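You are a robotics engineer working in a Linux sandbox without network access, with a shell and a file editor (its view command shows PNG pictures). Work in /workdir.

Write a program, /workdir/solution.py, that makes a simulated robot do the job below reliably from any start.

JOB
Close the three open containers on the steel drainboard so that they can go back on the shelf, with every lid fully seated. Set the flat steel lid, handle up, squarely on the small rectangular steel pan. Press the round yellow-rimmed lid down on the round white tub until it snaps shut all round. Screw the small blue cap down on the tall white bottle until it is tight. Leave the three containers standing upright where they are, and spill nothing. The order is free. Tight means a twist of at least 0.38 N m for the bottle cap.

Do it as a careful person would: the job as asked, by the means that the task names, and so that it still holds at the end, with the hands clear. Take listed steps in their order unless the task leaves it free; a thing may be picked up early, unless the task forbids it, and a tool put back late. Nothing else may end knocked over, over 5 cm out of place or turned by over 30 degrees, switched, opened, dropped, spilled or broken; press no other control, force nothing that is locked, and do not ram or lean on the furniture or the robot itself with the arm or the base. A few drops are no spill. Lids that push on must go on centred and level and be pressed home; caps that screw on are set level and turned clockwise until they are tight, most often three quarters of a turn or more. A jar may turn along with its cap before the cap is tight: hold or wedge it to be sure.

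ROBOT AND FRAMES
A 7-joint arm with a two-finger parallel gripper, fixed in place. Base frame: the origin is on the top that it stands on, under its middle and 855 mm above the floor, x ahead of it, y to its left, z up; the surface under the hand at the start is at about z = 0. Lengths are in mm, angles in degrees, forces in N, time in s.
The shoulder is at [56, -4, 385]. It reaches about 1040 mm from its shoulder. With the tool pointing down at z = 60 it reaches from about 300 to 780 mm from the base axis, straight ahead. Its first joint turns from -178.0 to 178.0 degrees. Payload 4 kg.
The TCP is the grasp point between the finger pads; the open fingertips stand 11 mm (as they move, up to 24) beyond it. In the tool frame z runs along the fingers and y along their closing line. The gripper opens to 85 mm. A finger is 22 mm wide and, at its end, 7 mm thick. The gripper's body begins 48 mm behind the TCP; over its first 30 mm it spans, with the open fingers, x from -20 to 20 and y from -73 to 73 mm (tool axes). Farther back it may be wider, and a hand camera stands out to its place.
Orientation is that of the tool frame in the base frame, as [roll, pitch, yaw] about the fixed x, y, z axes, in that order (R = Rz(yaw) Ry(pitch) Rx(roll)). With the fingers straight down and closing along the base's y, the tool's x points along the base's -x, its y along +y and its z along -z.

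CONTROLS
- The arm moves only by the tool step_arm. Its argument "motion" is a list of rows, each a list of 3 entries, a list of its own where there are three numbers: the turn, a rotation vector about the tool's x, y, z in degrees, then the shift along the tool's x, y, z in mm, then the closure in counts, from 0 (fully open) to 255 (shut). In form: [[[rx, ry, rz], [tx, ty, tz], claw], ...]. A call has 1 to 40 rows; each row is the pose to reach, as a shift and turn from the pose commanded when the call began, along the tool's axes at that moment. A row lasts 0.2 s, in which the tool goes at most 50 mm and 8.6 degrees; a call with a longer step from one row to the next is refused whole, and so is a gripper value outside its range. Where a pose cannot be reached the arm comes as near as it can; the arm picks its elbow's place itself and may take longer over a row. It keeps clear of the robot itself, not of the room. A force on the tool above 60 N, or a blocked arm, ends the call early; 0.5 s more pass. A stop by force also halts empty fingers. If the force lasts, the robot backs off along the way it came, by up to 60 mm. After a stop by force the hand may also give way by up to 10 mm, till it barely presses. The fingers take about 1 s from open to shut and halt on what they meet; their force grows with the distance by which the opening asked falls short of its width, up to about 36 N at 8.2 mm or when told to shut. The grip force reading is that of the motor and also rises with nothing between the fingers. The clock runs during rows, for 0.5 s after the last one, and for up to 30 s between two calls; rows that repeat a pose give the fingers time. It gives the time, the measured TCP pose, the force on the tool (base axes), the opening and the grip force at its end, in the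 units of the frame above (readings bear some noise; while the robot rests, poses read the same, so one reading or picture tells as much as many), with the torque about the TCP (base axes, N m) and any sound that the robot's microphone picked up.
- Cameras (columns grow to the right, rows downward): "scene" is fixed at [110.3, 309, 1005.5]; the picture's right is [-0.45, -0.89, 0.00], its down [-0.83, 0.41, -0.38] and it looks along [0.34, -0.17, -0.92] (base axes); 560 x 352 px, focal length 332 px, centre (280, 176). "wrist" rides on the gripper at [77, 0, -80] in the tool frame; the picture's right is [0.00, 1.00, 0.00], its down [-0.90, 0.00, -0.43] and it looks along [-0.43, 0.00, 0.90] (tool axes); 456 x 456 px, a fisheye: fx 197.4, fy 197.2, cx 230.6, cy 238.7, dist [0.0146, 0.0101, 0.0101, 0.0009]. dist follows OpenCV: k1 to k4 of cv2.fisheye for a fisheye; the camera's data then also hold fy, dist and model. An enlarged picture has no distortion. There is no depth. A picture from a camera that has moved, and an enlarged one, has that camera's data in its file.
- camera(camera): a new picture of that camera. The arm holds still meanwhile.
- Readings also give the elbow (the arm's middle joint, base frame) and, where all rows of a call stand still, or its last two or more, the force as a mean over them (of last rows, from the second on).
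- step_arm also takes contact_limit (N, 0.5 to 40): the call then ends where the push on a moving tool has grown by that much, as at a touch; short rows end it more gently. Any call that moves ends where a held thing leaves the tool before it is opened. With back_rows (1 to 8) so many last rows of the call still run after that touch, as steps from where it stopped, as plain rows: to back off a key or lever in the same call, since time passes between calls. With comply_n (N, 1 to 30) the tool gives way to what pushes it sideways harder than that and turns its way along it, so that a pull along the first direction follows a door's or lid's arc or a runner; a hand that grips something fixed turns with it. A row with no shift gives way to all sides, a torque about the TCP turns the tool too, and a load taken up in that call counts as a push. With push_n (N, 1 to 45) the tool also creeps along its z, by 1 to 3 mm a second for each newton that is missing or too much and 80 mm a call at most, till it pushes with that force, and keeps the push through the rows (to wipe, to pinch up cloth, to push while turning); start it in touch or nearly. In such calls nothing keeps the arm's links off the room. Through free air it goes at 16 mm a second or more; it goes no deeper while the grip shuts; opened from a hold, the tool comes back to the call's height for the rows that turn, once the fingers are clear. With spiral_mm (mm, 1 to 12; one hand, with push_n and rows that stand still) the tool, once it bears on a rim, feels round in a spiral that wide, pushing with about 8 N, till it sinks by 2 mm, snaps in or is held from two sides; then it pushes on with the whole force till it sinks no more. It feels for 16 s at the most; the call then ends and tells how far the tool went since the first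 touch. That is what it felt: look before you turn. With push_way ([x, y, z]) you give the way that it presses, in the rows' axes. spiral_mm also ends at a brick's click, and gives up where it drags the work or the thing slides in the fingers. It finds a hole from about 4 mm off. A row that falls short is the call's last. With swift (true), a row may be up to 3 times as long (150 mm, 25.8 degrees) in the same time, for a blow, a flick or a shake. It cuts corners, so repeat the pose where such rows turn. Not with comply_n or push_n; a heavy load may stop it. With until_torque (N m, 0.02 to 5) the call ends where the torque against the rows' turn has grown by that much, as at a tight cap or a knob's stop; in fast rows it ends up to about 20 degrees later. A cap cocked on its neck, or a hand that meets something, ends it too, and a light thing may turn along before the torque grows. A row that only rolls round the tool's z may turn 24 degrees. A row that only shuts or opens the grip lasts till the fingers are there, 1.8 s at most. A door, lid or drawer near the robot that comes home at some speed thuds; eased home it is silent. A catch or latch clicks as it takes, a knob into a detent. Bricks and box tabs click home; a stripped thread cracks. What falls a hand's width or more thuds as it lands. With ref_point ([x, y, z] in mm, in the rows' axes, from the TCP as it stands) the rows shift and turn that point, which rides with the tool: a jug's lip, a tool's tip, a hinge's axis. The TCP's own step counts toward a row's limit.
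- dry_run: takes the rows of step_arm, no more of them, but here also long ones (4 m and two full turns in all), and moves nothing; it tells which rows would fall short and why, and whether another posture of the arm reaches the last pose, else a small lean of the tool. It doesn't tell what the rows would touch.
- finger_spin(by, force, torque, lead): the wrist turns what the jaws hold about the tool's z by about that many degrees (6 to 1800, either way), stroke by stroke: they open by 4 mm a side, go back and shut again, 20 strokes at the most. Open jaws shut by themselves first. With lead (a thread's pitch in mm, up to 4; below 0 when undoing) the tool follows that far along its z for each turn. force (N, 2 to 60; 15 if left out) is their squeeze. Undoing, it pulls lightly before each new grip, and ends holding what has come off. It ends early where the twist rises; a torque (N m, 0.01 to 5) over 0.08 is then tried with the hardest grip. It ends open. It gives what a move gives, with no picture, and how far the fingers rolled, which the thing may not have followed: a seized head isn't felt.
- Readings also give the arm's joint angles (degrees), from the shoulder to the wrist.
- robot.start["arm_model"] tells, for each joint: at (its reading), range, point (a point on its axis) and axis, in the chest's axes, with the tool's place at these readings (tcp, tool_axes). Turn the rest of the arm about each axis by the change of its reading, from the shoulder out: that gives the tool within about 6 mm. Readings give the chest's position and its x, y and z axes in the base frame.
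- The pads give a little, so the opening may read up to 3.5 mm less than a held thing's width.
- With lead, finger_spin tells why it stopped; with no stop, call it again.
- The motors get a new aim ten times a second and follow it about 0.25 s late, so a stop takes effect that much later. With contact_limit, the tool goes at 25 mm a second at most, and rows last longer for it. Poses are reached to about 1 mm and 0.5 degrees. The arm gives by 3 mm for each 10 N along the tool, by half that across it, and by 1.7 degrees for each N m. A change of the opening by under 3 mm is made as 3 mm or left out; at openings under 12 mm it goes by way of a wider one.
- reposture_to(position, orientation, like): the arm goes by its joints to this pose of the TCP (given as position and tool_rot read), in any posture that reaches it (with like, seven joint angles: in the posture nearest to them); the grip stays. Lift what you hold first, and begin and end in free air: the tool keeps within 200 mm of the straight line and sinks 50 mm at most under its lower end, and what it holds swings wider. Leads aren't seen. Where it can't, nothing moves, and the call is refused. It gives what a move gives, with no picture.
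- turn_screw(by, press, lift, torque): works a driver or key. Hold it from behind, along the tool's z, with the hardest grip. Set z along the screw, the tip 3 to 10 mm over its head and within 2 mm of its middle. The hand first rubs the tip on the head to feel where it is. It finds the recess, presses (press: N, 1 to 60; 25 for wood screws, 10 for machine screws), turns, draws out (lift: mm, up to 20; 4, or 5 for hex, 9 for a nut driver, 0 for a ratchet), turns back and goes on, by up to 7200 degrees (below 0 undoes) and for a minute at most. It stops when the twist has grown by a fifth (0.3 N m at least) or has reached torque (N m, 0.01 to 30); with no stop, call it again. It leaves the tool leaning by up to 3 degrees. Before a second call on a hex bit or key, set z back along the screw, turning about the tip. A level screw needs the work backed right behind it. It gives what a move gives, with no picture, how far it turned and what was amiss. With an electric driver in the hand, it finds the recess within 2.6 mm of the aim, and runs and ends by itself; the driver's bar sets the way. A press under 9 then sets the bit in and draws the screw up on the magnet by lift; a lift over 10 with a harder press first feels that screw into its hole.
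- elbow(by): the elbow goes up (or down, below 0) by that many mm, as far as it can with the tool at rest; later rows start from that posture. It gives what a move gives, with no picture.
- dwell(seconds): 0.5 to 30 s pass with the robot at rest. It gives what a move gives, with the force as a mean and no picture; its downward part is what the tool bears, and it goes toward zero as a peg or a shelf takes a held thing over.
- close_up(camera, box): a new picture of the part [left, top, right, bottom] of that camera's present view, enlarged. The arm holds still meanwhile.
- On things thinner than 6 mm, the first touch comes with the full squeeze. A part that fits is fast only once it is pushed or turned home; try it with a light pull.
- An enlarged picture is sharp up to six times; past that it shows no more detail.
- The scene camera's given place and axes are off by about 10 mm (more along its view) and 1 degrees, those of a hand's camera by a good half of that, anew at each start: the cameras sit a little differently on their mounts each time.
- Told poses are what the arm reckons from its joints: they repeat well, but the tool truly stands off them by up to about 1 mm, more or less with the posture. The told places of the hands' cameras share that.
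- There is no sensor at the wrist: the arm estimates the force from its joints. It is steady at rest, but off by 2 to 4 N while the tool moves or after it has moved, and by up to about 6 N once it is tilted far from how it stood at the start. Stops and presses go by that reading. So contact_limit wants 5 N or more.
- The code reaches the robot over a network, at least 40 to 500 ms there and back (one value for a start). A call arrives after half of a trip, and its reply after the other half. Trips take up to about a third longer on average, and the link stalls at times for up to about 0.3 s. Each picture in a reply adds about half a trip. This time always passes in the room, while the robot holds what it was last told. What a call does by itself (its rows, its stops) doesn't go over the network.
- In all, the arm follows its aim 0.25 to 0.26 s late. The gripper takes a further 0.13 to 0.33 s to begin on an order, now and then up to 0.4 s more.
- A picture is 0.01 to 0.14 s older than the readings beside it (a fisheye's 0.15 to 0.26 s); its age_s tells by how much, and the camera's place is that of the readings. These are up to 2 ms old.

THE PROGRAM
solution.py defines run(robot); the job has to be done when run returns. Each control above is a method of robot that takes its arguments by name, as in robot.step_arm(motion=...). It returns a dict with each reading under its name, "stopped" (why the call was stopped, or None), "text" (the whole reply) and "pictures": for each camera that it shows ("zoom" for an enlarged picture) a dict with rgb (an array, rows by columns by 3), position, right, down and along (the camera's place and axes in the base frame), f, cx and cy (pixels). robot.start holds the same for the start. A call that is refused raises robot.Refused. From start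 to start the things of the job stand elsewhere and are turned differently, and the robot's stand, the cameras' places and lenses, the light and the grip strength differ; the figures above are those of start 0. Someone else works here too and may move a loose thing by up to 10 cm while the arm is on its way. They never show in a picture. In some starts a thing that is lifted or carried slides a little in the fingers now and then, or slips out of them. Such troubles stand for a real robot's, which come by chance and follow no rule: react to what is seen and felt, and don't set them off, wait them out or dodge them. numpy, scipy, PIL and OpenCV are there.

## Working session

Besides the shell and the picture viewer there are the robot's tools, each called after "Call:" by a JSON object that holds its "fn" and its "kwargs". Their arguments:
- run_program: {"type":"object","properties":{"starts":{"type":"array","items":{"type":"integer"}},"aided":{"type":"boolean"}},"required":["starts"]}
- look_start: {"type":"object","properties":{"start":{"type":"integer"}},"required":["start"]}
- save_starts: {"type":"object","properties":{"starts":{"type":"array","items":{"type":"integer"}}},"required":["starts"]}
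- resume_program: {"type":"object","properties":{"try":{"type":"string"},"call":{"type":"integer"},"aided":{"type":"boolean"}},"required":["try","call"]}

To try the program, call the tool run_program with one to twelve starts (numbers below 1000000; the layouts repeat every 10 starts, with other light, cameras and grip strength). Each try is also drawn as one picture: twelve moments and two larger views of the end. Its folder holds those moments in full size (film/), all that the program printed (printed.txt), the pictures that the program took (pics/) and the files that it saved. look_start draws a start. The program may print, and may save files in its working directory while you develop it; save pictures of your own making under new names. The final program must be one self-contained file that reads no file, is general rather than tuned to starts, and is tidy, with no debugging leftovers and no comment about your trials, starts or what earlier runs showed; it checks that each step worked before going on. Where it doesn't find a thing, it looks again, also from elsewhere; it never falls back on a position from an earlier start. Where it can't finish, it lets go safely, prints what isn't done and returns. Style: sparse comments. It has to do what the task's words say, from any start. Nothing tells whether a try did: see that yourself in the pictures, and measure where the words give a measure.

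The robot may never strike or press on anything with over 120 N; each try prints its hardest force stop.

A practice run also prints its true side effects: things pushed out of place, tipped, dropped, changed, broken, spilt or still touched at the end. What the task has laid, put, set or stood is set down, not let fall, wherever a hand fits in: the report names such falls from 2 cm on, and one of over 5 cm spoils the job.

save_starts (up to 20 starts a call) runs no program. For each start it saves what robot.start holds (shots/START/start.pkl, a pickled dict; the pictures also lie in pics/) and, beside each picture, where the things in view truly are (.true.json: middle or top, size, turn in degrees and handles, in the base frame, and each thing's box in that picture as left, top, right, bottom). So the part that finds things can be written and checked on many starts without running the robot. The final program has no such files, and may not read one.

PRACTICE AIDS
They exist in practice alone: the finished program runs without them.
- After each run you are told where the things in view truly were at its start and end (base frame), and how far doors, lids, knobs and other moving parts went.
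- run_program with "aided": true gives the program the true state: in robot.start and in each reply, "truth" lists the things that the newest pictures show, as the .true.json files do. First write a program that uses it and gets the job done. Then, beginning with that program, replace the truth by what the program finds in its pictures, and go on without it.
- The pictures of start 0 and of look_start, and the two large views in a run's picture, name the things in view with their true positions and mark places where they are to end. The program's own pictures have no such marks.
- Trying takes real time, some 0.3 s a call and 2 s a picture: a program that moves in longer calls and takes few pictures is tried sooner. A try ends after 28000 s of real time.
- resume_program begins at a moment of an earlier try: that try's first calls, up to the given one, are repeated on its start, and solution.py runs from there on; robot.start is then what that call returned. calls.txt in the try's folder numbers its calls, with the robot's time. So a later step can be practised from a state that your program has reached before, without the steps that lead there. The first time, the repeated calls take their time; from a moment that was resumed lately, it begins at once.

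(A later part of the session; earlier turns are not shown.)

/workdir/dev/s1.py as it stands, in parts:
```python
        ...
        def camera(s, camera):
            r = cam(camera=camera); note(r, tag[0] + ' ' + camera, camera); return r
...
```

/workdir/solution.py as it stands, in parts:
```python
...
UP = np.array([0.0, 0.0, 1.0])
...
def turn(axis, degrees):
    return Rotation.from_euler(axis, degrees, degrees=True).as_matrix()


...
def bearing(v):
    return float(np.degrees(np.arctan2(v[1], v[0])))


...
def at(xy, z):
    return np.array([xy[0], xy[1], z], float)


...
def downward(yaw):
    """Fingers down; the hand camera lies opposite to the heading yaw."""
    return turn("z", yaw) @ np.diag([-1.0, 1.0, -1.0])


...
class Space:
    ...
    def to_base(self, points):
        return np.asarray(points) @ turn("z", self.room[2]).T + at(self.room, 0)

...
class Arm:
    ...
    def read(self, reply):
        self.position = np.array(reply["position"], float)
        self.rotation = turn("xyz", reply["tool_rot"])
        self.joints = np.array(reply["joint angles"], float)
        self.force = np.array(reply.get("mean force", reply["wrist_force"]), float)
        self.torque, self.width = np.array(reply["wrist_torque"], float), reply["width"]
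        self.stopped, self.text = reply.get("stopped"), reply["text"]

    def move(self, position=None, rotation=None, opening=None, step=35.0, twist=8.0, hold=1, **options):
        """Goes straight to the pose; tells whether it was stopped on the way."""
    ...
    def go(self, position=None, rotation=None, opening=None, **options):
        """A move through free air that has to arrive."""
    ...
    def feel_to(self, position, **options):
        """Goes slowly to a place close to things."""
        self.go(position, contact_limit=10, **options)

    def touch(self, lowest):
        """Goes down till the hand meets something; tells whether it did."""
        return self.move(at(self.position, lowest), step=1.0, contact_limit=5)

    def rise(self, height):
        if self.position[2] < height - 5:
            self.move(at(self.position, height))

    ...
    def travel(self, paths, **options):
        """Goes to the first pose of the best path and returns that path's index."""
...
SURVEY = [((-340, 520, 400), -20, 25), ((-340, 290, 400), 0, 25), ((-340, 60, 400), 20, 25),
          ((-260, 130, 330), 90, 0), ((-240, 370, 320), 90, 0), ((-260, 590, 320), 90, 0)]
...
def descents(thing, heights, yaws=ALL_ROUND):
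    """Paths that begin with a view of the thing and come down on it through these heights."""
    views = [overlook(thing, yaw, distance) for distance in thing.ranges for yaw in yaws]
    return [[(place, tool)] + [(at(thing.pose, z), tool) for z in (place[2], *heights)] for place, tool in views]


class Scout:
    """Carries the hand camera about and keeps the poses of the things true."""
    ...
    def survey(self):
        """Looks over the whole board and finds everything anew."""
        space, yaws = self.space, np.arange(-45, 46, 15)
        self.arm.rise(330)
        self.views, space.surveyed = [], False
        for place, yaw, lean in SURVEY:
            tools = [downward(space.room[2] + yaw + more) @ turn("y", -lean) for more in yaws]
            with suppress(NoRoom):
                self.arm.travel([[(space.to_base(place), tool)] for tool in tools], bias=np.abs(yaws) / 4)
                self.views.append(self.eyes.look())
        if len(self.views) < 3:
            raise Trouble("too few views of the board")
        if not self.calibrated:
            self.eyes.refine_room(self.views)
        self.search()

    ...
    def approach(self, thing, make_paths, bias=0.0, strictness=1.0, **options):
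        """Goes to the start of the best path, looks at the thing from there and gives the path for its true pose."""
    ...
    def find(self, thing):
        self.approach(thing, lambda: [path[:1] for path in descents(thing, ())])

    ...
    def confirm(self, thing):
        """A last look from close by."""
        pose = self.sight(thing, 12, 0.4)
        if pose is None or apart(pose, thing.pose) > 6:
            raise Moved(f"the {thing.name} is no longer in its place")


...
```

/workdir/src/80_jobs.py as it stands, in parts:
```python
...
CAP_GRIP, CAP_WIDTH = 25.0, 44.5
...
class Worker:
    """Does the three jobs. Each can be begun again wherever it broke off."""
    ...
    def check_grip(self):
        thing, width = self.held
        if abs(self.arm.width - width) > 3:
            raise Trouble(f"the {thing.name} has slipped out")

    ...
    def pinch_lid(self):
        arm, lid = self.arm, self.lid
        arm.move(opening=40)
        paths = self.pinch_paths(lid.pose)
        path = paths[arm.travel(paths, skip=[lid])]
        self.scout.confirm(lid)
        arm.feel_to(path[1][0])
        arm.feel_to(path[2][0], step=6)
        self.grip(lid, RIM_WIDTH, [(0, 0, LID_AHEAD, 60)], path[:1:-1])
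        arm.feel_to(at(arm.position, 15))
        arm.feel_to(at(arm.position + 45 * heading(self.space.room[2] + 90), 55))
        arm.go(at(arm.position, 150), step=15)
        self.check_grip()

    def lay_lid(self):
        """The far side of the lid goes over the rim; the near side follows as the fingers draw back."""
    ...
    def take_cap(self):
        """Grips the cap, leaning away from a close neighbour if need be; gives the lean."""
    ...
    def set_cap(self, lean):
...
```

```bash
cd /workdir; for r in 003 004 005 006 007; do echo "== $r"; cut -c1-260 runs/${r}_start0/printed.txt | head -45; done
```

```text
== 003
STOP stopped in row 13: the force on the tool changed by as much as was asked; the commanded pose now lies on the row's line, as far along as the tool got
probe 0.0 -85.0 f0 [-0.8, 1.7, 1.4] t 8.3 p [400.4, -65.8, 24.0] [180.0, -0.1, 179.9] F [0.4, 1.7, 2.2] T [-0.25, 0.0, -0.09] w 0.0 g 28.7 J [-30.1, 55.8, -26.2, 124.5, 83.0, 21.6, 112.0] stopped in row 13: the force on the tool changed by as much as was asked
[400.5, -66.1, 24.0] [0.45, 1.59, 2.01]
STOP stopped in row 8: the force on the tool changed by as much as was asked; the commanded pose now lies on the row's line, as far along as the tool got
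probe 0.0 0.0 f0 [-0.8, 2.1, 1.7] t 14.1 p [399.4, 18.0, 33.3] [180.0, -0.1, 179.9] F [0.7, -0.4, 0.6] T [0.23, 0.03, -0.2] w 0.0 g 26.0 J [-17.0, 54.5, -27.5, 125.9, 82.6, 22.3, 98.0] stopped in row 8: the force on the tool changed by as much as was asked; th
[400.1, 19.2, 33.5] [1.19, -0.07, 0.19]
STOP stopped in row 8: the force on the tool changed by as much as was asked; the commanded pose now lies on the row's line, as far along as the tool got
probe 0.0 -40.0 f0 [-0.6, 1.6, 1.3] t 19.3 p [400.2, -19.7, 33.5] [180.0, -0.1, 179.9] F [0.7, 2.0, 1.8] T [-0.07, 0.02, -0.12] w 0.0 g 26.0 J [-22.9, 54.3, -26.7, 125.8, 81.9, 21.7, 105.1] stopped in row 8: the force on the tool changed by as much as was aske
[400.2, -19.7, 33.5] [0.73, 2.14, 1.54]
STOP stopped in row 8: the force on the tool changed by as much as was asked; the commanded pose now lies on the row's line, as far along as the tool got
probe 0.0 -58.0 f0 [0.5, 1.3, 2.3] t 24.8 p [399.8, -38.5, 33.5] [180.0, -0.1, 179.9] F [-1.1, 0.9, 1.9] T [-0.08, -0.28, -0.08] w 0.0 g 25.7 J [-25.9, 54.2, -26.5, 125.5, 81.1, 21.5, 109.0] stopped in row 8: the force on the tool changed by as much as was ask
[399.8, -38.6, 33.6] [-1.14, 1.1, 1.71]
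 t 34.0 p [397.0, -57.5, 191.8] [-179.5, 2.0, -110.6] F [-0.8, 1.3, 1.3] T [-0.17, -0.25, -0.07] w 85.1 g 0.1 J [-49.5, 96.7, -120.9, 122.8, 78.9, 117.4, 175.2] 
 t 35.7 p [396.2, -57.0, 190.7] [-179.4, 3.0, -110.6] F [0.1, 1.8, 0.7] T [-0.06, -0.18, -0.04] w 85.1 g 0.0 J [-50.2, 97.2, -121.3, 123.3, 79.1, 117.0, 175.5] 
== 004
[  25.1   59.7  125.   101.4  -50.1  112.7 -175. ] 0.009512827266780554
repo t 16.7 p [380.1, -150.2, 399.7] [-179.8, -0.1, 90.2] F [-0.5, 0.4, 0.1] T [0.07, -0.24, -0.3] w 85.1 g 0.1 J [25.0, 59.7, 124.9, 101.2, -50.0, 112.8, -175.5] 
[ -48.1   16.2  -11.9  138.8  106.4  -71.9 -117. ] 0.00017831382184036674
repo t 29.2 p [400.5, 100.1, 400.0] [-110.0, 0.0, -30.1] F [0.2, 2.1, -0.6] T [-0.11, 0.09, -0.19] w 85.1 g 0.1 J [-46.2, 16.0, -9.8, 138.8, 106.1, -72.5, -116.9] 
 t 31.3 p [399.6, -0.1, 299.6] [-110.0, 0.1, -30.1] F [-1.6, 4.2, 1.6] T [-0.29, 0.29, -0.8] w 85.1 g 0.0 J [-55.6, 38.6, -4.1, 131.1, 116.2, -71.9, -101.2] 
 t 33.2 p [449.6, -100.3, 400.6] [-109.8, 0.0, -49.8] F [0.6, 3.6, 0.9] T [-0.24, 0.36, -0.61] w 85.1 g 0.1 J [-60.2, 23.1, -0.2, 124.6, 109.2, -78.5, -122.4] 
 t 35.7 p [400.0, -200.3, 200.0] [-99.9, 0.0, -39.7] F [0.1, 1.5, 0.8] T [-0.08, 0.34, -0.43] w 85.1 g 0.1 J [-70.7, 65.6, 1.4, 100.6, 122.5, -88.5, -101.1] 
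 t 37.7 p [400.2, -250.2, 79.8] [-90.3, 0.0, -29.9] F [-0.6, 2.5, 0.8] T [-0.02, 0.29, -0.66] w 85.1 g 0.1 J [-70.6, 92.4, -0.5, 63.1, 128.3, -105.1, -109.4] 
 t 40.9 p [379.8, -230.4, 5.2] [-90.1, 0.0, -29.9] F [0.1, 2.7, 1.7] T [-0.18, 0.22, -0.69] w 85.1 g 0.1 J [-71.7, 101.8, 0.1, 57.0, 129.8, -103.8, -106.0] 
== 005
repo t 5.2 p [280.0, 230.0, 250.4] [-180.0, 0.1, 136.6] F [2.4, -0.1, 1.4] T [0.3, 0.31, -0.22] w 85.1 g 0.1 J [41.1, 14.9, -6.0, 122.7, 2.4, 42.5, 87.9] []
 t 6.9 p [279.2, 230.0, 79.8] [-179.9, 0.1, 136.1] F [0.4, 0.3, 0.4] T [0.1, 0.09, -0.22] w 65.2 g 0.0 J [45.1, 41.3, -1.6, 131.2, 8.3, 7.7, 81.6] []
 t 8.9 p [279.7, 230.3, 24.5] [-180.0, 0.1, 136.1] F [1.4, 1.7, 1.3] T [-0.15, 0.16, -0.12] w 65.2 g 0.0 J [46.5, 51.2, 0.4, 130.5, 9.0, -1.7, 80.8] []
grip t 10.7 p [279.6, 230.1, 24.5] [-179.9, 0.1, 136.1] F [1.5, 1.6, 1.4] T [-0.14, 0.18, -0.11] w 44.5 g 34.5 J [46.5, 51.2, 0.4, 130.5, 9.1, -1.7, 80.8] ['mean force: [1.44, 1.67, 1.36]']
lift t 12.9 p [279.7, 229.5, 299.7] [-179.9, 0.1, 136.1] F [1.5, 0.0, 0.7] T [0.06, 0.14, -0.31] w 44.5 g 34.2 J [40.3, 9.6, -6.7, 117.9, 1.5, 52.7, 88.4] []
   TRUTH [('bottle cap', [280.0, 229.0, 285.0], -93.0, 0), ('pot detergent bottle', [591.0, 80.0, 119.0], -173.0, 0)]
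over t 16.1 p [590.4, 77.7, 288.9] [180.0, 0.3, 153.0] F [1.2, 1.2, 0.8] T [-0.16, 0.15, -0.21] w 44.5 g 34.5 J [7.3, 36.1, -1.8, 77.8, 1.4, 66.0, 143.8] ['mean force: [1.13, 0.41, 1.33]']
   TRUTH [('bottle cap', [591.0, 77.0, 274.0], -76.0, 0), ('pot detergent bottle', [591.0, 80.0, 119.0], -173.0, 0)]
near t 17.8 p [589.9, 78.2, 269.2] [-180.0, -0.2, 153.0] F [0.1, 0.0, 1.8] T [-0.01, -0.23, -0.23] w 44.5 g 34.4 J [7.9, 37.4, -0.5, 79.1, 0.2, 63.7, 144.6] ['mean force: [0.42, 0.46, 1.27]']
touch t 21.0 p [590.0, 77.8, 250.2] [-179.9, -0.2, 153.1] F [-1.1, 0.3, 2.3] T [-0.08, -0.16, -0.13] w 44.5 g 34.5 J [7.7, 38.6, -0.8, 80.7, 0.5, 60.9, 144.5] ["stopped in row 13: the force on the tool changed by as much as was asked; the commanded pose now li
   TRUTH [('bottle cap', [590.0, 77.0, 235.0], -76.0, 0), ('pot detergent bottle', [590.0, 77.0, 119.0], -171.0, 0)]
push t 23.4 p [590.9, 78.2, 250.2] [-179.9, -0.2, 153.0] F [-3.2, -0.8, 18.5] T [-0.03, 0.43, -0.1] w 44.5 g 34.4 J [7.7, 38.8, -0.9, 80.4, 0.6, 61.0, 144.3] ['mean force: [-3.2, 0.19, 13.2]']
turn 0 t 24.9 p [591.1, 78.3, 249.9] [180.0, -0.1, 123.2] F [-3.2, -0.5, 19.7] T [-0.26, 0.3, 0.01] w 44.5 g 34.0 J [11.6, 38.6, 5.9, 80.8, -4.3, 60.9, 118.3] []
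   TRUTH [('bottle cap', [592.0, 78.0, 235.0], -106.0, 0), ('pot detergent bottle', [591.0, 78.0, 119.0], -171.0, 0)]
turn 1 t 26.6 p [591.1, 78.2, 249.3] [179.9, -0.1, 93.3] F [-3.4, 2.7, 21.1] T [-0.39, 0.54, 0.05] w 44.5 g 34.7 J [15.6, 38.8, 12.9, 81.2, -9.3, 61.0, 92.3] []
turn 2 t 28.0 p [591.0, 78.2, 248.9] [179.8, -0.2, 63.3] F [-3.4, -0.3, 20.4] T [-0.07, 0.11, -0.01] w 44.5 g 34.4 J [19.6, 39.2, 19.9, 81.6, -14.3, 61.4, 66.2] []
   TRUTH [('bottle cap', [591.0, 78.0, 234.0], -166.0, 0), ('pot detergent bottle', [591.0, 78.0, 119.0], -172.0, 0)]
turn 3 t 29.6 p [590.9, 78.1, 248.9] [179.8, -0.3, 33.3] F [-4.7, 0.7, 19.5] T [-0.24, 0.14, -0.04] w 44.5 g 34.2 J [23.6, 40.0, 26.8, 82.0, -19.1, 62.2, 39.9] []
turn 4 t 31.0 p [591.9, 77.8, 248.5] [179.8, -0.2, 3.5] F [-3.9, 1.3, 20.4] T [-0.37, 0.15, -0.14] w 44.5 g 34.4 J [27.3, 41.5, 33.7, 81.7, -23.9, 63.9, 13.8] []
   TRUTH [('bottle cap', [592.0, 78.0, 234.0], 134.0, 0), ('pot detergent bottle', [591.0, 78.0, 119.0], -172.0, 0)]
turn 5 t 33.0 p [591.8, 77.9, 248.1] [179.9, -0.1, -26.6] F [-4.4, 0.5, 19.7] T [-0.2, 0.07, -0.01] w 44.5 g 33.7 J [30.7, 43.1, 40.4, 81.7, -28.9, 65.8, -12.7] []
turn 6 t 34.4 p [591.2, 78.1, 248.0] [180.0, -0.2, -56.6] F [-3.1, 1.1, 19.3] T [-0.09, 0.34, 0.0] w 44.5 g 33.7 J [33.9, 44.9, 46.9, 82.1, -33.7, 67.6, -39.1] []
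   TRUTH [('bottle cap', [591.0, 78.0, 233.0], 74.0, 0), ('pot detergent bottle', [591.0, 78.0, 119.0], -173.0, 0)]
turn 7 t 35.9 p [590.9, 78.3, 247.6] [-180.0, -0.1, -86.5] F [-4.5, 0.5, 21.3] T [-0.08, 0.12, 0.05] w 44.5 g 34.0 J [36.6, 47.0, 53.2, 82.2, -38.4, 70.0, -65.6] []
turn 8 t 37.7 p [592.7, 77.7, 247.3] [-179.9, 0.2, -116.5] F [-3.1, 1.5, 21.3] T [-0.25, 0.02, 0.25] w 44.5 g 34.3 J [38.6, 49.4, 59.0, 82.1, -43.1, 72.6, -92.3] []
   TRUTH [('bottle cap', [593.0, 78.0, 232.0], 14.0, 0), ('pot detergent bottle', [593.0, 78.0, 119.0], 173.0, 0)]
== 006
push [591.7, 78.3, 247.4] -86.5 F [-8.8, 1.4, 42.7] Tz -0.05 [-0.06, -0.02, -0.05] rel 217.0 bot -173.0 cap 44.0 [592.0, 78.0, 233.0] ['mean force: [-8.18, 1.42, 39.29]']
turn 0 [592.9, 78.7, 247.0] -90.7 F [-6.8, 1.1, 42.2] Tz 0.21 [0.14, 0.15, 0.15] rel 212.0 bot -173.0 cap 39.0 [593.0, 79.0, 233.0] []
turn 1 [592.5, 78.8, 246.6] -94.4 F [-8.3, 1.8, 41.3] Tz 0.19 [0.13, 0.09, 0.11] rel 209.0 bot -174.0 cap 35.0 [593.0, 79.0, 232.0] []
turn 2 [593.2, 79.9, 246.5] -98.3 F [-7.2, 2.9, 42.3] Tz 0.31 [0.26, 0.26, 0.25] rel 208.0 bot -177.0 cap 31.0 [593.0, 80.0, 232.0] []
turn 3 [593.4, 80.8, 246.0] -102.3 F [-6.8, 3.5, 42.4] Tz 0.26 [0.24, 0.24, 0.22] rel 206.0 bot -179.0 cap 27.0 [594.0, 81.0, 232.0] []
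turn 4 [593.8, 80.9, 245.6] -105.9 F [-7.2, 4.4, 42.1] Tz 0.34 [0.24, 0.22, 0.18] rel 202.0 bot -179.0 cap 23.0 [594.0, 81.0, 232.0] []
turn 5 [594.9, 81.2, 245.3] -109.7 F [-3.9, 4.7, 39.9] Tz 0.31 [0.26, 0.21, 0.18] rel 202.0 bot 178.0 cap 20.0 [595.0, 82.0, 232.0] []
turn 6 [595.6, 80.7, 244.9] -113.8 F [-2.0, 4.7, 40.8] Tz 0.44 [0.37, 0.33, 0.3] rel 199.0 bot 177.0 cap 16.0 [596.0, 81.0, 232.0] []
turn 7 [596.3, 80.4, 244.6] -117.7 F [-0.1, 3.7, 40.7] Tz 0.42 [0.46, 0.38, 0.36] rel 197.0 bot 175.0 cap 12.0 [597.0, 81.0, 232.0] []
turn 8 [597.0, 79.4, 244.2] -121.5 F [0.8, 4.0, 42.4] Tz 0.47 [0.4, 0.37, 0.38] rel 196.0 bot 172.0 cap 8.0 [598.0, 80.0, 232.0] []
turn 9 [597.0, 78.8, 243.8] -125.6 F [0.1, 3.3, 41.3] Tz 0.58 [0.46, 0.38, 0.35] rel 194.0 bot 170.0 cap 4.0 [598.0, 79.0, 232.0] []
turn 10 [597.2, 78.3, 243.4] -129.5 F [3.1, 0.7, 41.1] Tz 0.5 [0.38, 0.29, 0.21] rel 195.0 bot 166.0 cap 1.0 [598.0, 79.0, 232.0] []
turn 11 [596.8, 77.9, 243.1] -133.6 F [0.5, 0.0, 39.7] Tz 0.46 [0.37, 0.33, 0.29] rel 193.0 bot 164.0 cap -3.0 [597.0, 78.0, 232.0] []
turn 12 [596.9, 78.1, 242.9] -137.6 F [0.2, 3.2, 42.4] Tz 0.47 [0.36, 0.29, 0.26] rel 194.0 bot 160.0 cap -6.0 [598.0, 78.0, 232.0] []
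turn 13 [597.1, 78.2, 242.6] -141.5 F [0.0, 1.3, 43.0] Tz 0.43 [0.29, 0.23, 0.18] rel 193.0 bot 157.0 cap -10.0 [598.0, 78.0, 232.0] []
open [590.4, 78.3, 218.1] -142.7 F [0.7, 1.1, 2.9] Tz -0.03 [-0.03, -0.04, -0.04] rel 193.0 bot 157.0 cap -10.0 [598.0, 78.0, 232.0] ['mean force: [1.07, 0.96, 3.48]']
up [591.2, 78.5, 258.5] -142.6 F [-0.5, 0.7, 1.0] Tz -0.29 [-0.26, -0.27, -0.26] rel 193.0 bot 157.0 cap -10.0 [598.0, 78.0, 232.0] []
== 007
repo t 5.2 p [399.7, 19.3, 250.0] [-180.0, 0.1, 95.1] F [1.4, 1.5, 0.2] T [0.02, 0.14, -0.18] w 85.1 g 0.1 J [-1.6, 17.3, -5.9, 119.1, 2.7, 43.7, 89.0] []
   TRUTH [('lid', [400.0, 19.0, 5.0], -90.0, 0), ('soda crystals tub', [386.0, 177.0, 54.0], 112.0, 0)]
 t 7.5 p [400.7, 27.0, 49.7] [-179.9, 0.0, 89.9] F [-1.3, 3.1, 0.4] T [-0.46, -0.27, 0.03] w 30.4 g 0.1 J [3.6, 47.0, -1.0, 126.7, 5.8, 6.4, 79.9] ['mean force: [-0.22, 1.6, 0.82]']
touch t 10.3 p [400.3, 27.0, 32.9] [-179.9, 0.0, 89.9] F [0.3, 0.7, 3.3] T [-0.06, 0.09, -0.16] w 30.1 g 0.0 J [3.9, 49.9, -0.6, 126.4, 6.1, 3.8, 79.6] ["stopped in row 11: the force on the tool changed by as much as was asked; the commanded pose now lies on t
push t 11.9 p [400.6, 27.1, 32.7] [-179.9, 0.0, 89.9] F [-0.9, 0.0, 6.7] T [0.07, -0.05, -0.2] w 30.4 g 0.3 J [3.9, 49.9, -0.6, 126.4, 6.1, 3.8, 79.6] ['mean force: [-0.77, -0.02, 6.66]']
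slid t 15.1 p [370.6, -117.8, 32.8] [-180.0, -0.2, 90.0] F [-0.4, 4.8, 10.1] T [0.07, -0.16, -0.12] w 30.4 g 0.2 J [-22.0, 49.8, -1.2, 128.1, 20.0, 2.4, 91.1] []
   TRUTH [('lid', [383.0, -89.0, 5.0], -88.0, 0), ('soda crystals tub', [386.0, 177.0, 54.0], 112.0, 0)]
 t 19.5 p [369.3, -149.9, 249.8] [180.0, -0.1, 90.0] F [-0.1, 1.4, 2.3] T [0.09, -0.1, -0.08] w 30.1 g 0.1 J [-42.9, 19.1, -21.2, 118.2, 9.6, 44.4, 105.9] []
repo t 33.2 p [370.5, -200.7, 249.6] [-89.9, -0.1, -29.8] F [0.8, 4.3, -0.8] T [0.11, 0.21, -0.61] w 30.1 g 0.0 J [-80.0, 68.9, -13.3, 92.4, 136.3, -95.4, -112.1] []
pre t 37.0 p [324.5, -187.2, 5.7] [-89.9, -0.1, -29.8] F [0.8, 2.0, 2.4] T [-0.26, 0.36, -0.26] w 40.0 g 0.2 J [-80.9, 100.1, -7.2, 70.2, 142.6, -93.4, -101.4] ['mean force: [0.87, 2.39, 2.12]']
   TRUTH [('lid', [383.0, -89.0, 5.0], -88.0, 0), ('soda crystals tub', [386.0, 177.0, 54.0], 112.0, 0)]
at t 39.1 p [335.7, -170.2, 6.4] [-90.1, -0.1, -29.8] F [-0.2, 0.3, 0.6] T [0.01, 0.32, -0.53] w 40.0 g 0.1 J [-79.5, 99.6, -7.5, 73.5, 141.4, -90.6, -100.0] ["stopped in row 6: the force on the tool changed by as much as was asked; the commanded pose now lies
   TRUTH [('lid', [383.0, -89.0, 5.0], -88.0, 0), ('soda crystals tub', [386.0, 177.0, 54.0], 112.0, 0)]
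grip t 41.0 p [334.9, -169.0, 6.1] [-89.9, 0.0, -29.8] F [0.2, 3.0, 0.3] T [0.25, 0.15, -0.64] w 0.0 g 26.5 J [-79.6, 99.7, -7.5, 73.5, 141.4, -90.7, -99.9] ['mean force: [0.21, 1.42, -0.44]']
   TRUTH [('lid', [383.0, -89.0, 5.0], -88.0, 0), ('soda crystals tub', [386.0, 177.0, 54.0], 112.0, 0)]
   TRUTH [('lid', [383.0, -89.0, 5.0], -88.0, 0), ('soda crystals tub', [386.0, 177.0, 54.0], 112.0, 0)]
up t 45.6 p [348.4, -148.8, 165.4] [-90.0, -0.1, -29.8] F [0.9, 2.4, -1.2] T [0.1, 0.08, -0.39] w 0.0 g 26.8 J [-79.2, 78.0, -9.8, 97.4, 138.0, -87.0, -100.2] ['mean force: [0.82, 2.61, -0.6]']
   TRUTH [('lid', [383.0, -89.0, 5.0], -88.0, 0), ('soda crystals tub', [386.0, 177.0, 54.0], 112.0, 0)]
```

```bash
cd /workdir; cat > dev/quick.py <<'EOF'


# ---- dev (aided): truth instead of sight; runs experiment(w, robot)
import pickle, traceback, time
NAMES = {'blue cap': 'bottle cap', 'yellow lid': 'lid', 'bottle': 'pot detergent bottle', 'tub': 'soda crystals tub', 'pan': 'sixth size steel pan', 'steel lid': 'steel pan lid'}
np.set_printoptions(precision=1, suppress=True, linewidth=200)
_S = dict(truth={}, calls=0, time=0, last=None)
class _Proxy:
    def __init__(s, robot): s.robot = robot; s.start = robot.start; s.Refused = robot.Refused; s.note(robot.start)
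    def note(s, r):
        _S['time'] = r.get('time', _S['time'])
        for t in r.get('truth', []) if r.get('pictures') else []: _S['truth'][t['name']] = t
    def __getattr__(s, name):
        def call(**k):
            r = getattr(s.robot, name)(**k); _S['calls'] += 1; s.note(r); _S['last'] = r
            heard = [l for l in r['text'].split('\n') if l.startswith('heard')]
            if heard or (r.get('stopped') and k.get('contact_limit', 9) > 6 and 'until_torque' not in k): print(f"  [{_S['calls']}] {name}", heard, str(r.get('stopped'))[:110], r.get('position'), r.get('width'))
            return r
        return call
def TR(thing, cam='wrist'):
    if cam: _S['robot'].camera(camera=cam)
    return _S['truth'].get(NAMES[thing.name])
def _pose(thing):
    t = _S['truth'].get(NAMES[thing.name]); return None if t is None else np.array([*t['centre'][:2], t['yaw'] * thing.square], float)
def _survey(self):
    space = self.space
    rooms = [np.r_[(turn('z', a) @ [-x, -y, 0])[:2], a] for x, y, a in ((-648, 146, 0), (-648, 196, 0), (-598, 146, 0), (-598, 146, -45), (-598, 196, -45))]
    space.room = min(rooms, key=lambda r: np.linalg.norm((r - space.room) * (1, 1, 5))); space.surveyed = False
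    self.arm.rise(330)
    for place, yaw, lean in [(None, 0, 0)] + SURVEY:
        if place: self.arm.travel([[(space.to_base(place), downward(space.room[2] + yaw + more) @ turn("y", -lean))] for more in (-30, 0, 30)])
        _S['robot'].camera(camera='scene'); _S['robot'].camera(camera='wrist')
        if all(_pose(t) is not None for t in space.things): break
    for t in space.things: t.pose = _pose(t)
    space.surveyed = True; self.calibrated = True
Scout.survey = _survey
Scout.real_sight = Scout.sight
def _sight(self, thing, *a, **k):
    _S['robot'].camera(camera='wrist'); return _pose(thing)
Scout.sight = _sight
Scout.bottle_strayed = lambda *a: False
def run(robot):
    try:
        _S['robot'] = robot = _Proxy(robot); w = Worker(robot); w.scout.survey(); experiment(w, robot)
    except Exception: traceback.print_exc(file=__import__('sys').stdout)
    print('calls', _S['calls'], 'time', _S['time'])
EOF
cat > dev/x1.py <<'EOF'
def experiment(w, robot):
    arm, cap, bottle = w.arm, w.cap, w.bottle
    w.scout.find(bottle); w.set_cap(w.take_cap())
    print('set', TR(cap)['centre'], TR(cap, None)['tilt'], TR(bottle, None)['centre'])
    height = cap.foot + CAP_GRIP - 2
    def paths():
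        return [path + [(path[-1][0], path[-1][1] @ turn("z", a)) for a in (80, 160)] for path in descents(cap, (height + 30, height))]
    path = w.scout.approach(cap, paths, skip=[cap, bottle])
    arm.go(*path[1]); arm.go(*path[2], step=15)
    def rel():
        c, b = TR(cap), TR(bottle, None); return f"rel {(c['yaw'] - b['yaw']) % 360:.0f} bot {b['yaw']:.0f} {b['centre'][:2]} capz {c['centre'][2]}"
    def stroke(by, n, **k):
        out = []
        for _ in range(n):
            arm.move(rotation=arm.rotation @ turn('z', by), hold=0, **k); out.append(round(arm.torque[2], 2))
        return out
    print('air cw', stroke(20, 4), 'ccw', stroke(-20, 4))
    arm.feel_to(path[3][0], rotation=path[3][1]); arm.move(opening=0, hold=2); print('grip', _S['last']['grasp_force'], arm.width, rel())
    axis, tool = arm.position, arm.rotation
    arm.move(hold=4, push_n=5); print('p5', stroke(20, 3, push_n=5), arm.force, rel())
    arm.move(hold=5, push_n=20); print('p20', stroke(20, 3, push_n=20), arm.force, rel())
    arm.move(hold=8, push_n=44); print('p44', stroke(13, 3, push_n=44), arm.force, arm.position - axis, rel())
    arm.move(hold=8, push_n=1); arm.move(opening=60); b = TR(bottle)['centre']; arm.go(at(b, axis[2] - 2), tool); arm.move(opening=0, hold=2)
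    arm.move(hold=5, push_n=20); print('p20', stroke(20, 3, push_n=20), arm.force, rel())
    arm.move(hold=8, push_n=44)
    for k in range(7): print('p44', stroke(10, 1, push_n=44), arm.force, arm.position - axis, rel())
    for k in range(5): print('undo', stroke(-10, 1, push_n=44), arm.force, rel())
    arm.move(hold=8, push_n=1); arm.move(opening=60); arm.rise(320)
EOF
python - <<'EOF'
import re
p='src/80_jobs.py'; s=open(p).read()
s=s.replace("        self.check_grip()\n        self.scout.confirm(bottle)\n","        self.check_grip()\n")
open(p,'w').write(s)
EOF
cat src/*.py dev/quick.py dev/x1.py > solution.py
```

```text
(no output)
```

Call:
{"fn": "run_program", "kwargs": {"starts": [1,2,3,4], "aided": true}}

```text
start 1: the program ran to its end; ended at 39 s after 18 calls; force stops 0; side effects: none; picture: runs/024_start1/film.png
truly, at the start (base frame, mm): steel pan lid middle [184.0, 315.0, 18.0], turned -96.0 degrees; sixth size steel pan middle [520.0, 347.0, 33.0], turned 23.0 degrees; soda crystals tub middle [597.0, 137.0, 54.0], turned 22.0 degrees; pot detergent bottle middle [346.0, 81.0, 119.0], turned -157.0 degrees
truly, at the end (base frame, mm): steel pan lid middle [184.0, 315.0, 18.0], turned -96.0 degrees; sixth size steel pan middle [520.0, 347.0, 33.0], turned 23.0 degrees; soda crystals tub middle [597.0, 137.0, 54.0], turned 22.0 degrees; pot detergent bottle middle [346.0, 81.0, 119.0], turned -157.0 degrees; bottle cap middle [280.0, 180.0, 9.0], turned -90.0 degrees
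Traceback (most recent call last):
  File "solution.py", line 1238, in run
    _S['robot'] = robot = _Proxy(robot); w = Worker(robot); w.scout.survey(); experiment(w, robot)
                                                            ~~~~~~~~~~~~~~^^
  File "solution.py", line 1225, in _survey
    if place: self.arm.travel([[(space.to_base(place), downward(space.room[2] + yaw + more) @ turn("y", -lean))] for more in (-30, 0, 30)])
              ~~~~~~~~~~~~~~~^^^^^^^^^^^^^^^^^^^^^^^^^^^^^^^^^^^^^^^^^^^^^^^^^^^^^^^^^^^^^^^^^^^^^^^^^^^^^^^^^^^^^^^^^^^^^^^^^^^^^^^^^^^^^^
  File "solution.py", line 603, in travel
    knots = self.route(goal)
  File "solution.py", line 598, in route
    raise NoRoom("no free way for the arm")
<run_path>.NoRoom: no free way for the arm
calls 18 time 38.2

start 2: the program ran to its end; ended at 174 s after 132 calls; force stops 0; side effects: none; picture: runs/024_start2/film.png
truly, at the start (base frame, mm): steel pan lid middle [244.0, 455.0, 18.0], turned -101.0 degrees; sixth size steel pan middle [564.0, 412.0, 33.0], turned 114.0 degrees; soda crystals tub middle [445.0, 181.0, 54.0], turned 57.0 degrees; pot detergent bottle middle [581.0, 68.0, 119.0], turned -91.0 degrees; bottle cap middle [280.0, 230.0, 9.0], turned -90.0 degrees
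truly, at the end (base frame, mm): steel pan lid middle [244.0, 455.0, 18.0], turned -101.0 degrees; sixth size steel pan middle [564.0, 412.0, 33.0], turned 114.0 degrees; soda crystals tub middle [445.0, 181.0, 54.0], turned 57.0 degrees; pot detergent bottle middle [587.0, 72.0, 119.0], turned -118.0 degrees; bottle cap middle [587.0, 72.0, 233.0], turned 17.0 degrees; lid middle [400.0, 29.0, 5.0], turned -90.0 degrees; left mixer hot tap middle [635.0, -280.0, 158.0], turned to 0.0 degrees (shut 0.0, open 120.0); left swing spout middle [573.0, -332.0, 201.0], turned to -38.0 degrees (shut -70.0, open 70.0)
truly, parts that move: left mixer hot tap turns from 0 (shut) to 120 (open) degrees: 0 at the start, 0 to 0 on the way, 0 at the end; left swing spout turns from -70 (shut) to 70 (open) degrees: -38 at the start, -38 to -38 on the way, -38 at the end
set [581.0, 68.0, 235.0] 0 [581.0, 68.0, 119.0]
air cw [np.float64(-0.05), np.float64(-0.05), np.float64(-0.08), np.float64(-0.09)] ccw [np.float64(0.09), np.float64(-0.08), np.float64(0.01), np.float64(-0.15)]
grip 25.2 44.4 rel 316 bot -91 [581.0, 68.0] capz 235.0
p5 [np.float64(0.11), np.float64(0.05), np.float64(0.12)] [0.4 1.6 4.8] rel 258 bot -91 [581.0, 68.0] capz 234.0
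p20 [np.float64(-0.2), np.float64(0.12), np.float64(-0.12)] [-1.8  1.5 20. ] rel 198 bot -91 [581.0, 68.0] capz 234.0
p44 [np.float64(0.21), np.float64(0.02), np.float64(0.63)] [-0.7  0.8 40.4] [  4.2  -0.1 -26.4] rel 197 bot -105 [585.0, 71.0] capz 234.0
p20 [np.float64(0.17), np.float64(0.04), np.float64(-0.03)] [-1.9  1.8 19.1] rel 138 bot -107 [586.0, 70.0] capz 233.0
p44 [np.float64(0.4)] [ 0.7  3.5 39.3] [  8.9   1.9 -23.6] rel 135 bot -107 [587.0, 69.0] capz 233.0
p44 [np.float64(0.56)] [ 1.4  1.1 40.8] [ 10.    1.  -24.5] rel 135 bot -116 [588.0, 69.0] capz 233.0
p44 [np.float64(0.56)] [ 3.4  0.2 42.3] [ 10.7   1.4 -25.6] rel 135 bot -125 [589.0, 70.0] capz 233.0
p44 [np.float64(0.49)] [ 1.9 -0.5 42.8] [ 10.1   0.9 -26.9] rel 136 bot -135 [589.0, 70.0] capz 233.0
p44 [np.float64(0.43)] [ 2.8  1.7 39.4] [ 10.2   0.8 -28.1] rel 135 bot -144 [589.0, 70.0] capz 233.0
p44 [np.float64(0.33)] [ 2.4  0.6 42.2] [ 10.3   0.8 -30. ] rel 136 bot -154 [590.0, 71.0] capz 233.0
p44 [np.float64(0.52)] [ 1.3  0.9 42.3] [ 10.2   0.8 -31.9] rel 135 bot -163 [590.0, 71.0] capz 233.0
undo [np.float64(-0.4)] [ 1.9  1.9 38.8] rel 135 bot -159 [589.0, 71.0] capz 233.0
undo [np.float64(-0.47)] [ 0.5  1.8 39.7] rel 135 bot -150 [589.0, 71.0] capz 233.0
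undo [np.float64(-0.64)] [ 1.2  0.8 39.8] rel 136 bot -141 [589.0, 70.0] capz 233.0
undo [np.float64(-0.51)] [ 2.5  2.6 38.5] rel 135 bot -131 [589.0, 69.0] capz 233.0
undo [np.float64(-0.4)] [ 2.7  2.5 40.4] rel 136 bot -122 [589.0, 69.0] capz 233.0
calls 132 time 173.7

start 3: the program ran to its end; ended at 194 s after 135 calls; force stops 0; side effects: none; picture: runs/024_start3/film.png
truly, at the start (base frame, mm): steel pan lid middle [197.0, 435.0, 18.0], turned -126.0 degrees; sixth size steel pan middle [535.0, 425.0, 33.0], turned 176.0 degrees; soda crystals tub middle [428.0, 129.0, 54.0], turned 135.0 degrees; pot detergent bottle middle [558.0, -62.0, 119.0], turned -177.0 degrees
truly, at the end (base frame, mm): steel pan lid middle [197.0, 435.0, 18.0], turned -126.0 degrees; sixth size steel pan middle [535.0, 425.0, 33.0], turned 176.0 degrees; soda crystals tub middle [428.0, 129.0, 54.0], turned 135.0 degrees; pot detergent bottle middle [560.0, -63.0, 119.0], turned -160.0 degrees; bottle cap middle [560.0, -63.0, 232.0], turned -96.0 degrees; left mixer hot tap middle [635.0, -280.0, 158.0], turned to 0.0 degrees (shut 0.0, open 120.0); left swing spout middle [573.0, -332.0, 201.0], turned to -38.0 degrees (shut -70.0, open 70.0); lid middle [437.0, -20.0, 5.0], turned -90.0 degrees
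truly, parts that move: left swing spout turns from -70 (shut) to 70 (open) degrees: -38 at the start, -38 to -38 on the way, -38 at the end; left mixer hot tap turns from 0 (shut) to 120 (open) degrees: 0 at the start, 0 to 0 on the way, 0 at the end; left mixer cold tap turns from 0 (shut) to 120 (open) degrees: 0 at the start, 0 to 0 on the way, 0 at the end
set [558.0, -63.0, 235.0] 0 [558.0, -63.0, 119.0]
air cw [np.float64(0.06), np.float64(0.06), np.float64(0.13), np.float64(0.17)] ccw [np.float64(0.03), np.float64(-0.02), np.float64(-0.13), np.float64(-0.03)]
grip 36.1 44.8 rel 327 bot -177 [558.0, -63.0] capz 235.0
p5 [np.float64(0.18), np.float64(0.18), np.float64(0.14)] [-1.1 -0.7  3.4] rel 267 bot -177 [558.0, -63.0] capz 234.0
p20 [np.float64(0.12), np.float64(0.12), np.float64(0.13)] [-2.1  1.3 19.2] rel 207 bot -177 [558.0, -63.0] capz 234.0
p44 [np.float64(0.19), np.float64(0.11), np.float64(0.18)] [-6.5  3.1 43.9] [ 0.8 -0.2 -1.7] rel 168 bot -177 [559.0, -63.0] capz 233.0
p20 [np.float64(0.11), np.float64(-0.01), np.float64(0.08)] [-3.8  0.6 18.1] rel 108 bot -177 [559.0, -63.0] capz 233.0
p44 [np.float64(0.05)] [-8.3  3.2 43.8] [ 1.7 -1.4 -2.9] rel 99 bot -178 [559.0, -63.0] capz 233.0
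p44 [np.float64(0.12)] [-8.6  3.3 41.4] [ 2.6 -1.2 -3.2] rel 89 bot -178 [560.0, -63.0] capz 233.0
p44 [np.float64(0.29)] [-9.6  2.1 43.7] [ 2.2 -0.6 -3.1] rel 80 bot -179 [560.0, -63.0] capz 232.0
p44 [np.float64(0.29)] [-2.1  4.3 42.7] [ 4.5  0.8 -3.4] rel 75 bot 176 [563.0, -61.0] capz 232.0
p44 [np.float64(0.49)] [-0.1  3.4 40.6] [ 5.4 -0.1 -3.4] rel 69 bot 173 [564.0, -62.0] capz 232.0
p44 [np.float64(0.64)] [ 0.   0.6 44.7] [ 6.1 -1.7 -3.8] rel 67 bot 165 [565.0, -64.0] capz 232.0
p44 [np.float64(0.69)] [-1.9 -1.4 45.5] [ 5.7 -2.6 -3.8] rel 64 bot 158 [565.0, -65.0] capz 232.0
undo [np.float64(-0.52)] [ 0.3  0.9 39.9] rel 64 bot 164 [565.0, -65.0] capz 232.0
undo [np.float64(-0.54)] [ 0.2 -1.2 43.6] rel 65 bot 171 [565.0, -66.0] capz 232.0
undo [np.float64(-0.51)] [-2.5  1.1 43.1] rel 64 bot 180 [564.0, -65.0] capz 232.0
undo [np.float64(-0.48)] [-0.6 -0.6 44.2] rel 65 bot -171 [564.0, -65.0] capz 232.0
undo [np.float64(-0.56)] [-0.6 -0.2 44.6] rel 64 bot -161 [564.0, -65.0] capz 232.0
calls 135 time 193.9

start 4: the program ran to its end; ended at 163 s after 130 calls; force stops 0; side effects: none; picture: runs/024_start4/film.png
truly, at the start (base frame, mm): steel pan lid middle [180.0, 363.0, 18.0], turned 3.0 degrees; sixth size steel pan middle [450.0, 437.0, 33.0], turned -117.0 degrees; soda crystals tub middle [418.0, 172.0, 54.0], turned -2.0 degrees; pot detergent bottle middle [550.0, 43.0, 119.0], turned -61.0 degrees
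truly, at the end (base frame, mm): steel pan lid middle [180.0, 363.0, 18.0], turned 3.0 degrees; sixth size steel pan middle [450.0, 437.0, 33.0], turned -117.0 degrees; soda crystals tub middle [418.0, 172.0, 54.0], turned -2.0 degrees; pot detergent bottle middle [557.0, 44.0, 119.0], turned -118.0 degrees; bottle cap middle [557.0, 44.0, 233.0], turned -56.0 degrees; lid middle [400.0, 9.0, 5.0], turned -90.0 degrees; left mixer hot tap middle [635.0, -280.0, 158.0], turned to 0.0 degrees (shut 0.0, open 120.0); left swing spout middle [573.0, -332.0, 201.0], turned to -38.0 degrees (shut -70.0, open 70.0)
truly, parts that move: left mixer hot tap turns from 0 (shut) to 120 (open) degrees: 0 at the start, 0 to 0 on the way, 0 at the end; left swing spout turns from -70 (shut) to 70 (open) degrees: -38 at the start, -38 to -38 on the way, -38 at the end
set [550.0, 44.0, 235.0] 0 [550.0, 44.0, 119.0]
air cw [np.float64(0.07), np.float64(-0.09), np.float64(0.0), np.float64(0.0)] ccw [np.float64(-0.05), np.float64(-0.13), np.float64(-0.05), np.float64(-0.04)]
grip 29.6 44.9 rel 251 bot -61 [550.0, 44.0] capz 235.0
p5 [np.float64(-0.05), np.float64(0.01), np.float64(-0.1)] [ 0.  -0.9  4.9] rel 192 bot -61 [550.0, 44.0] capz 234.0
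p20 [np.float64(0.04), np.float64(0.01), np.float64(-0.02)] [ 0.2  0.7 20.4] rel 132 bot -61 [550.0, 44.0] capz 234.0
p44 [np.float64(0.49), np.float64(0.6), np.float64(0.53)] [ 0.6 -1.1 43.5] [  4.6  -0.4 -22.4] rel 125 bot -98 [554.0, 43.0] capz 234.0
p20 [np.float64(-0.06), np.float64(-0.12), np.float64(-0.04)] [-2.2  1.  17.4] rel 66 bot -101 [553.0, 42.0] capz 233.0
p44 [np.float64(0.65)] [ 0.2 -0.4 41.2] [  7.6  -3.8 -22.8] rel 64 bot -106 [555.0, 42.0] capz 233.0
p44 [np.float64(0.47)] [-2.1 -1.6 42.4] [  8.   -3.8 -23.3] rel 64 bot -116 [556.0, 42.0] capz 233.0
p44 [np.float64(0.52)] [ 0.5 -2.7 44.1] [  8.3  -3.6 -24.1] rel 62 bot -125 [557.0, 43.0] capz 233.0
p44 [np.float64(0.53)] [-0.1 -1.2 42.8] [  8.8  -3.7 -24.6] rel 62 bot -135 [558.0, 43.0] capz 233.0
p44 [np.float64(0.42)] [ 0.1 -1.6 43.8] [  8.5  -2.9 -24.8] rel 62 bot -145 [558.0, 44.0] capz 233.0
p44 [np.float64(0.44)] [-1.2 -1.6 41.1] [  8.5  -2.9 -25.2] rel 62 bot -155 [559.0, 44.0] capz 233.0
p44 [np.float64(0.62)] [ 0.3 -2.6 44.2] [  8.9  -2.9 -25.7] rel 62 bot -165 [560.0, 44.0] capz 233.0
undo [np.float64(-0.59)] [ 1.1 -1.7 40.7] rel 62 bot -159 [559.0, 43.0] capz 233.0
undo [np.float64(-0.69)] [ 2.4  0.8 45.5] rel 62 bot -150 [559.0, 44.0] capz 233.0
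undo [np.float64(-0.57)] [ 1.9  0.  43.7] rel 62 bot -140 [558.0, 44.0] capz 233.0
undo [np.float64(-0.47)] [ 1.6 -0.5 41.9] rel 62 bot -130 [558.0, 43.0] capz 233.0
undo [np.float64(-0.63)] [ 0.4 -0.8 43.5] rel 62 bot -120 [558.0, 43.0] capz 233.0
calls 129 time 162.5
```

```bash
cd /workdir; python - <<'EOF'
p='dev/quick.py'; s=open(p).read()
s=s.replace("        if place: self.arm.travel(","        with suppress(NoRoom):\n          if place: self.arm.travel(")
open(p,'w').write(s)
EOF
cat > dev/x2.py <<'EOF'
def experiment(w, robot):
    arm, cap, bottle = w.arm, w.cap, w.bottle
    w.scout.find(bottle); w.set_cap(w.take_cap())
    height = cap.foot + CAP_GRIP - 2
    def paths():
        return [path + [(path[-1][0], path[-1][1] @ turn("z", a)) for a in (60, 120)] for path in descents(cap, (height + 30, height))]
    path = w.scout.approach(cap, paths, skip=[cap, bottle])
    arm.go(*path[1]); arm.go(*path[2], step=15)
    r0 = []
    def rel():
        c, b = TR(cap), TR(bottle, None); r = c['yaw'] - b['yaw']; r0.append(r)
        return f"turned {(r0[0] - r) % 360:.0f} bot {b['yaw']:.0f} {b['centre'][:2]} cap {c['yaw']:.0f} {c['centre']} w {arm.width} hand {bearing(arm.rotation[:, 0]):.0f}"
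    def stroke(by, n, **k):
        out = []
        for _ in range(n):
            arm.move(rotation=arm.rotation @ turn('z', by), hold=0, **k); out.append(round(float(arm.torque[2]), 2))
        return out
    arm.feel_to(path[3][0], rotation=path[3][1]); arm.move(opening=0, hold=2); print('grip', _S['last']['grasp_force'], arm.width, rel())
    axis, tool = arm.position, arm.rotation
    for k in range(2):
        arm.move(hold=4, push_n=10); print('p10', stroke(110, 1, push_n=10, twist=20), arm.force, arm.position - axis, rel())
        arm.move(hold=4, push_n=1); arm.move(opening=60); arm.go(axis, tool, twist=20)
        if k == 0: arm.move(opening=0, hold=2)
    W = (36, 30, 40)[int(abs(robot.start['position'][0]) * 10) % 3]
    b = TR(bottle)['centre']
    arm.go(at(b, 278)); arm.move(opening=W); arm.touch(255); top = arm.position; print('W', W, 'touch', top, arm.force, rel())
    arm.move(hold=10, push_n=44); print('pushed', arm.position - top, arm.force, rel())
    for k in range(2):
        arm.move(arm.position + at(arm.force / 2, 0), hold=3, push_n=44); print('eased', arm.position - top, arm.force)
    for k in range(6): print('p44', stroke(12, 1, push_n=44, twist=20), arm.force, arm.position - top, rel())
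    for k in range(2): print('undo', stroke(-12, 1, push_n=44), arm.force, rel())
    arm.move(arm.position + 45 * UP, step=8); print('up', rel())
EOF
cat src/*.py dev/quick.py dev/x2.py > solution.py
```

```text
(no output)
```

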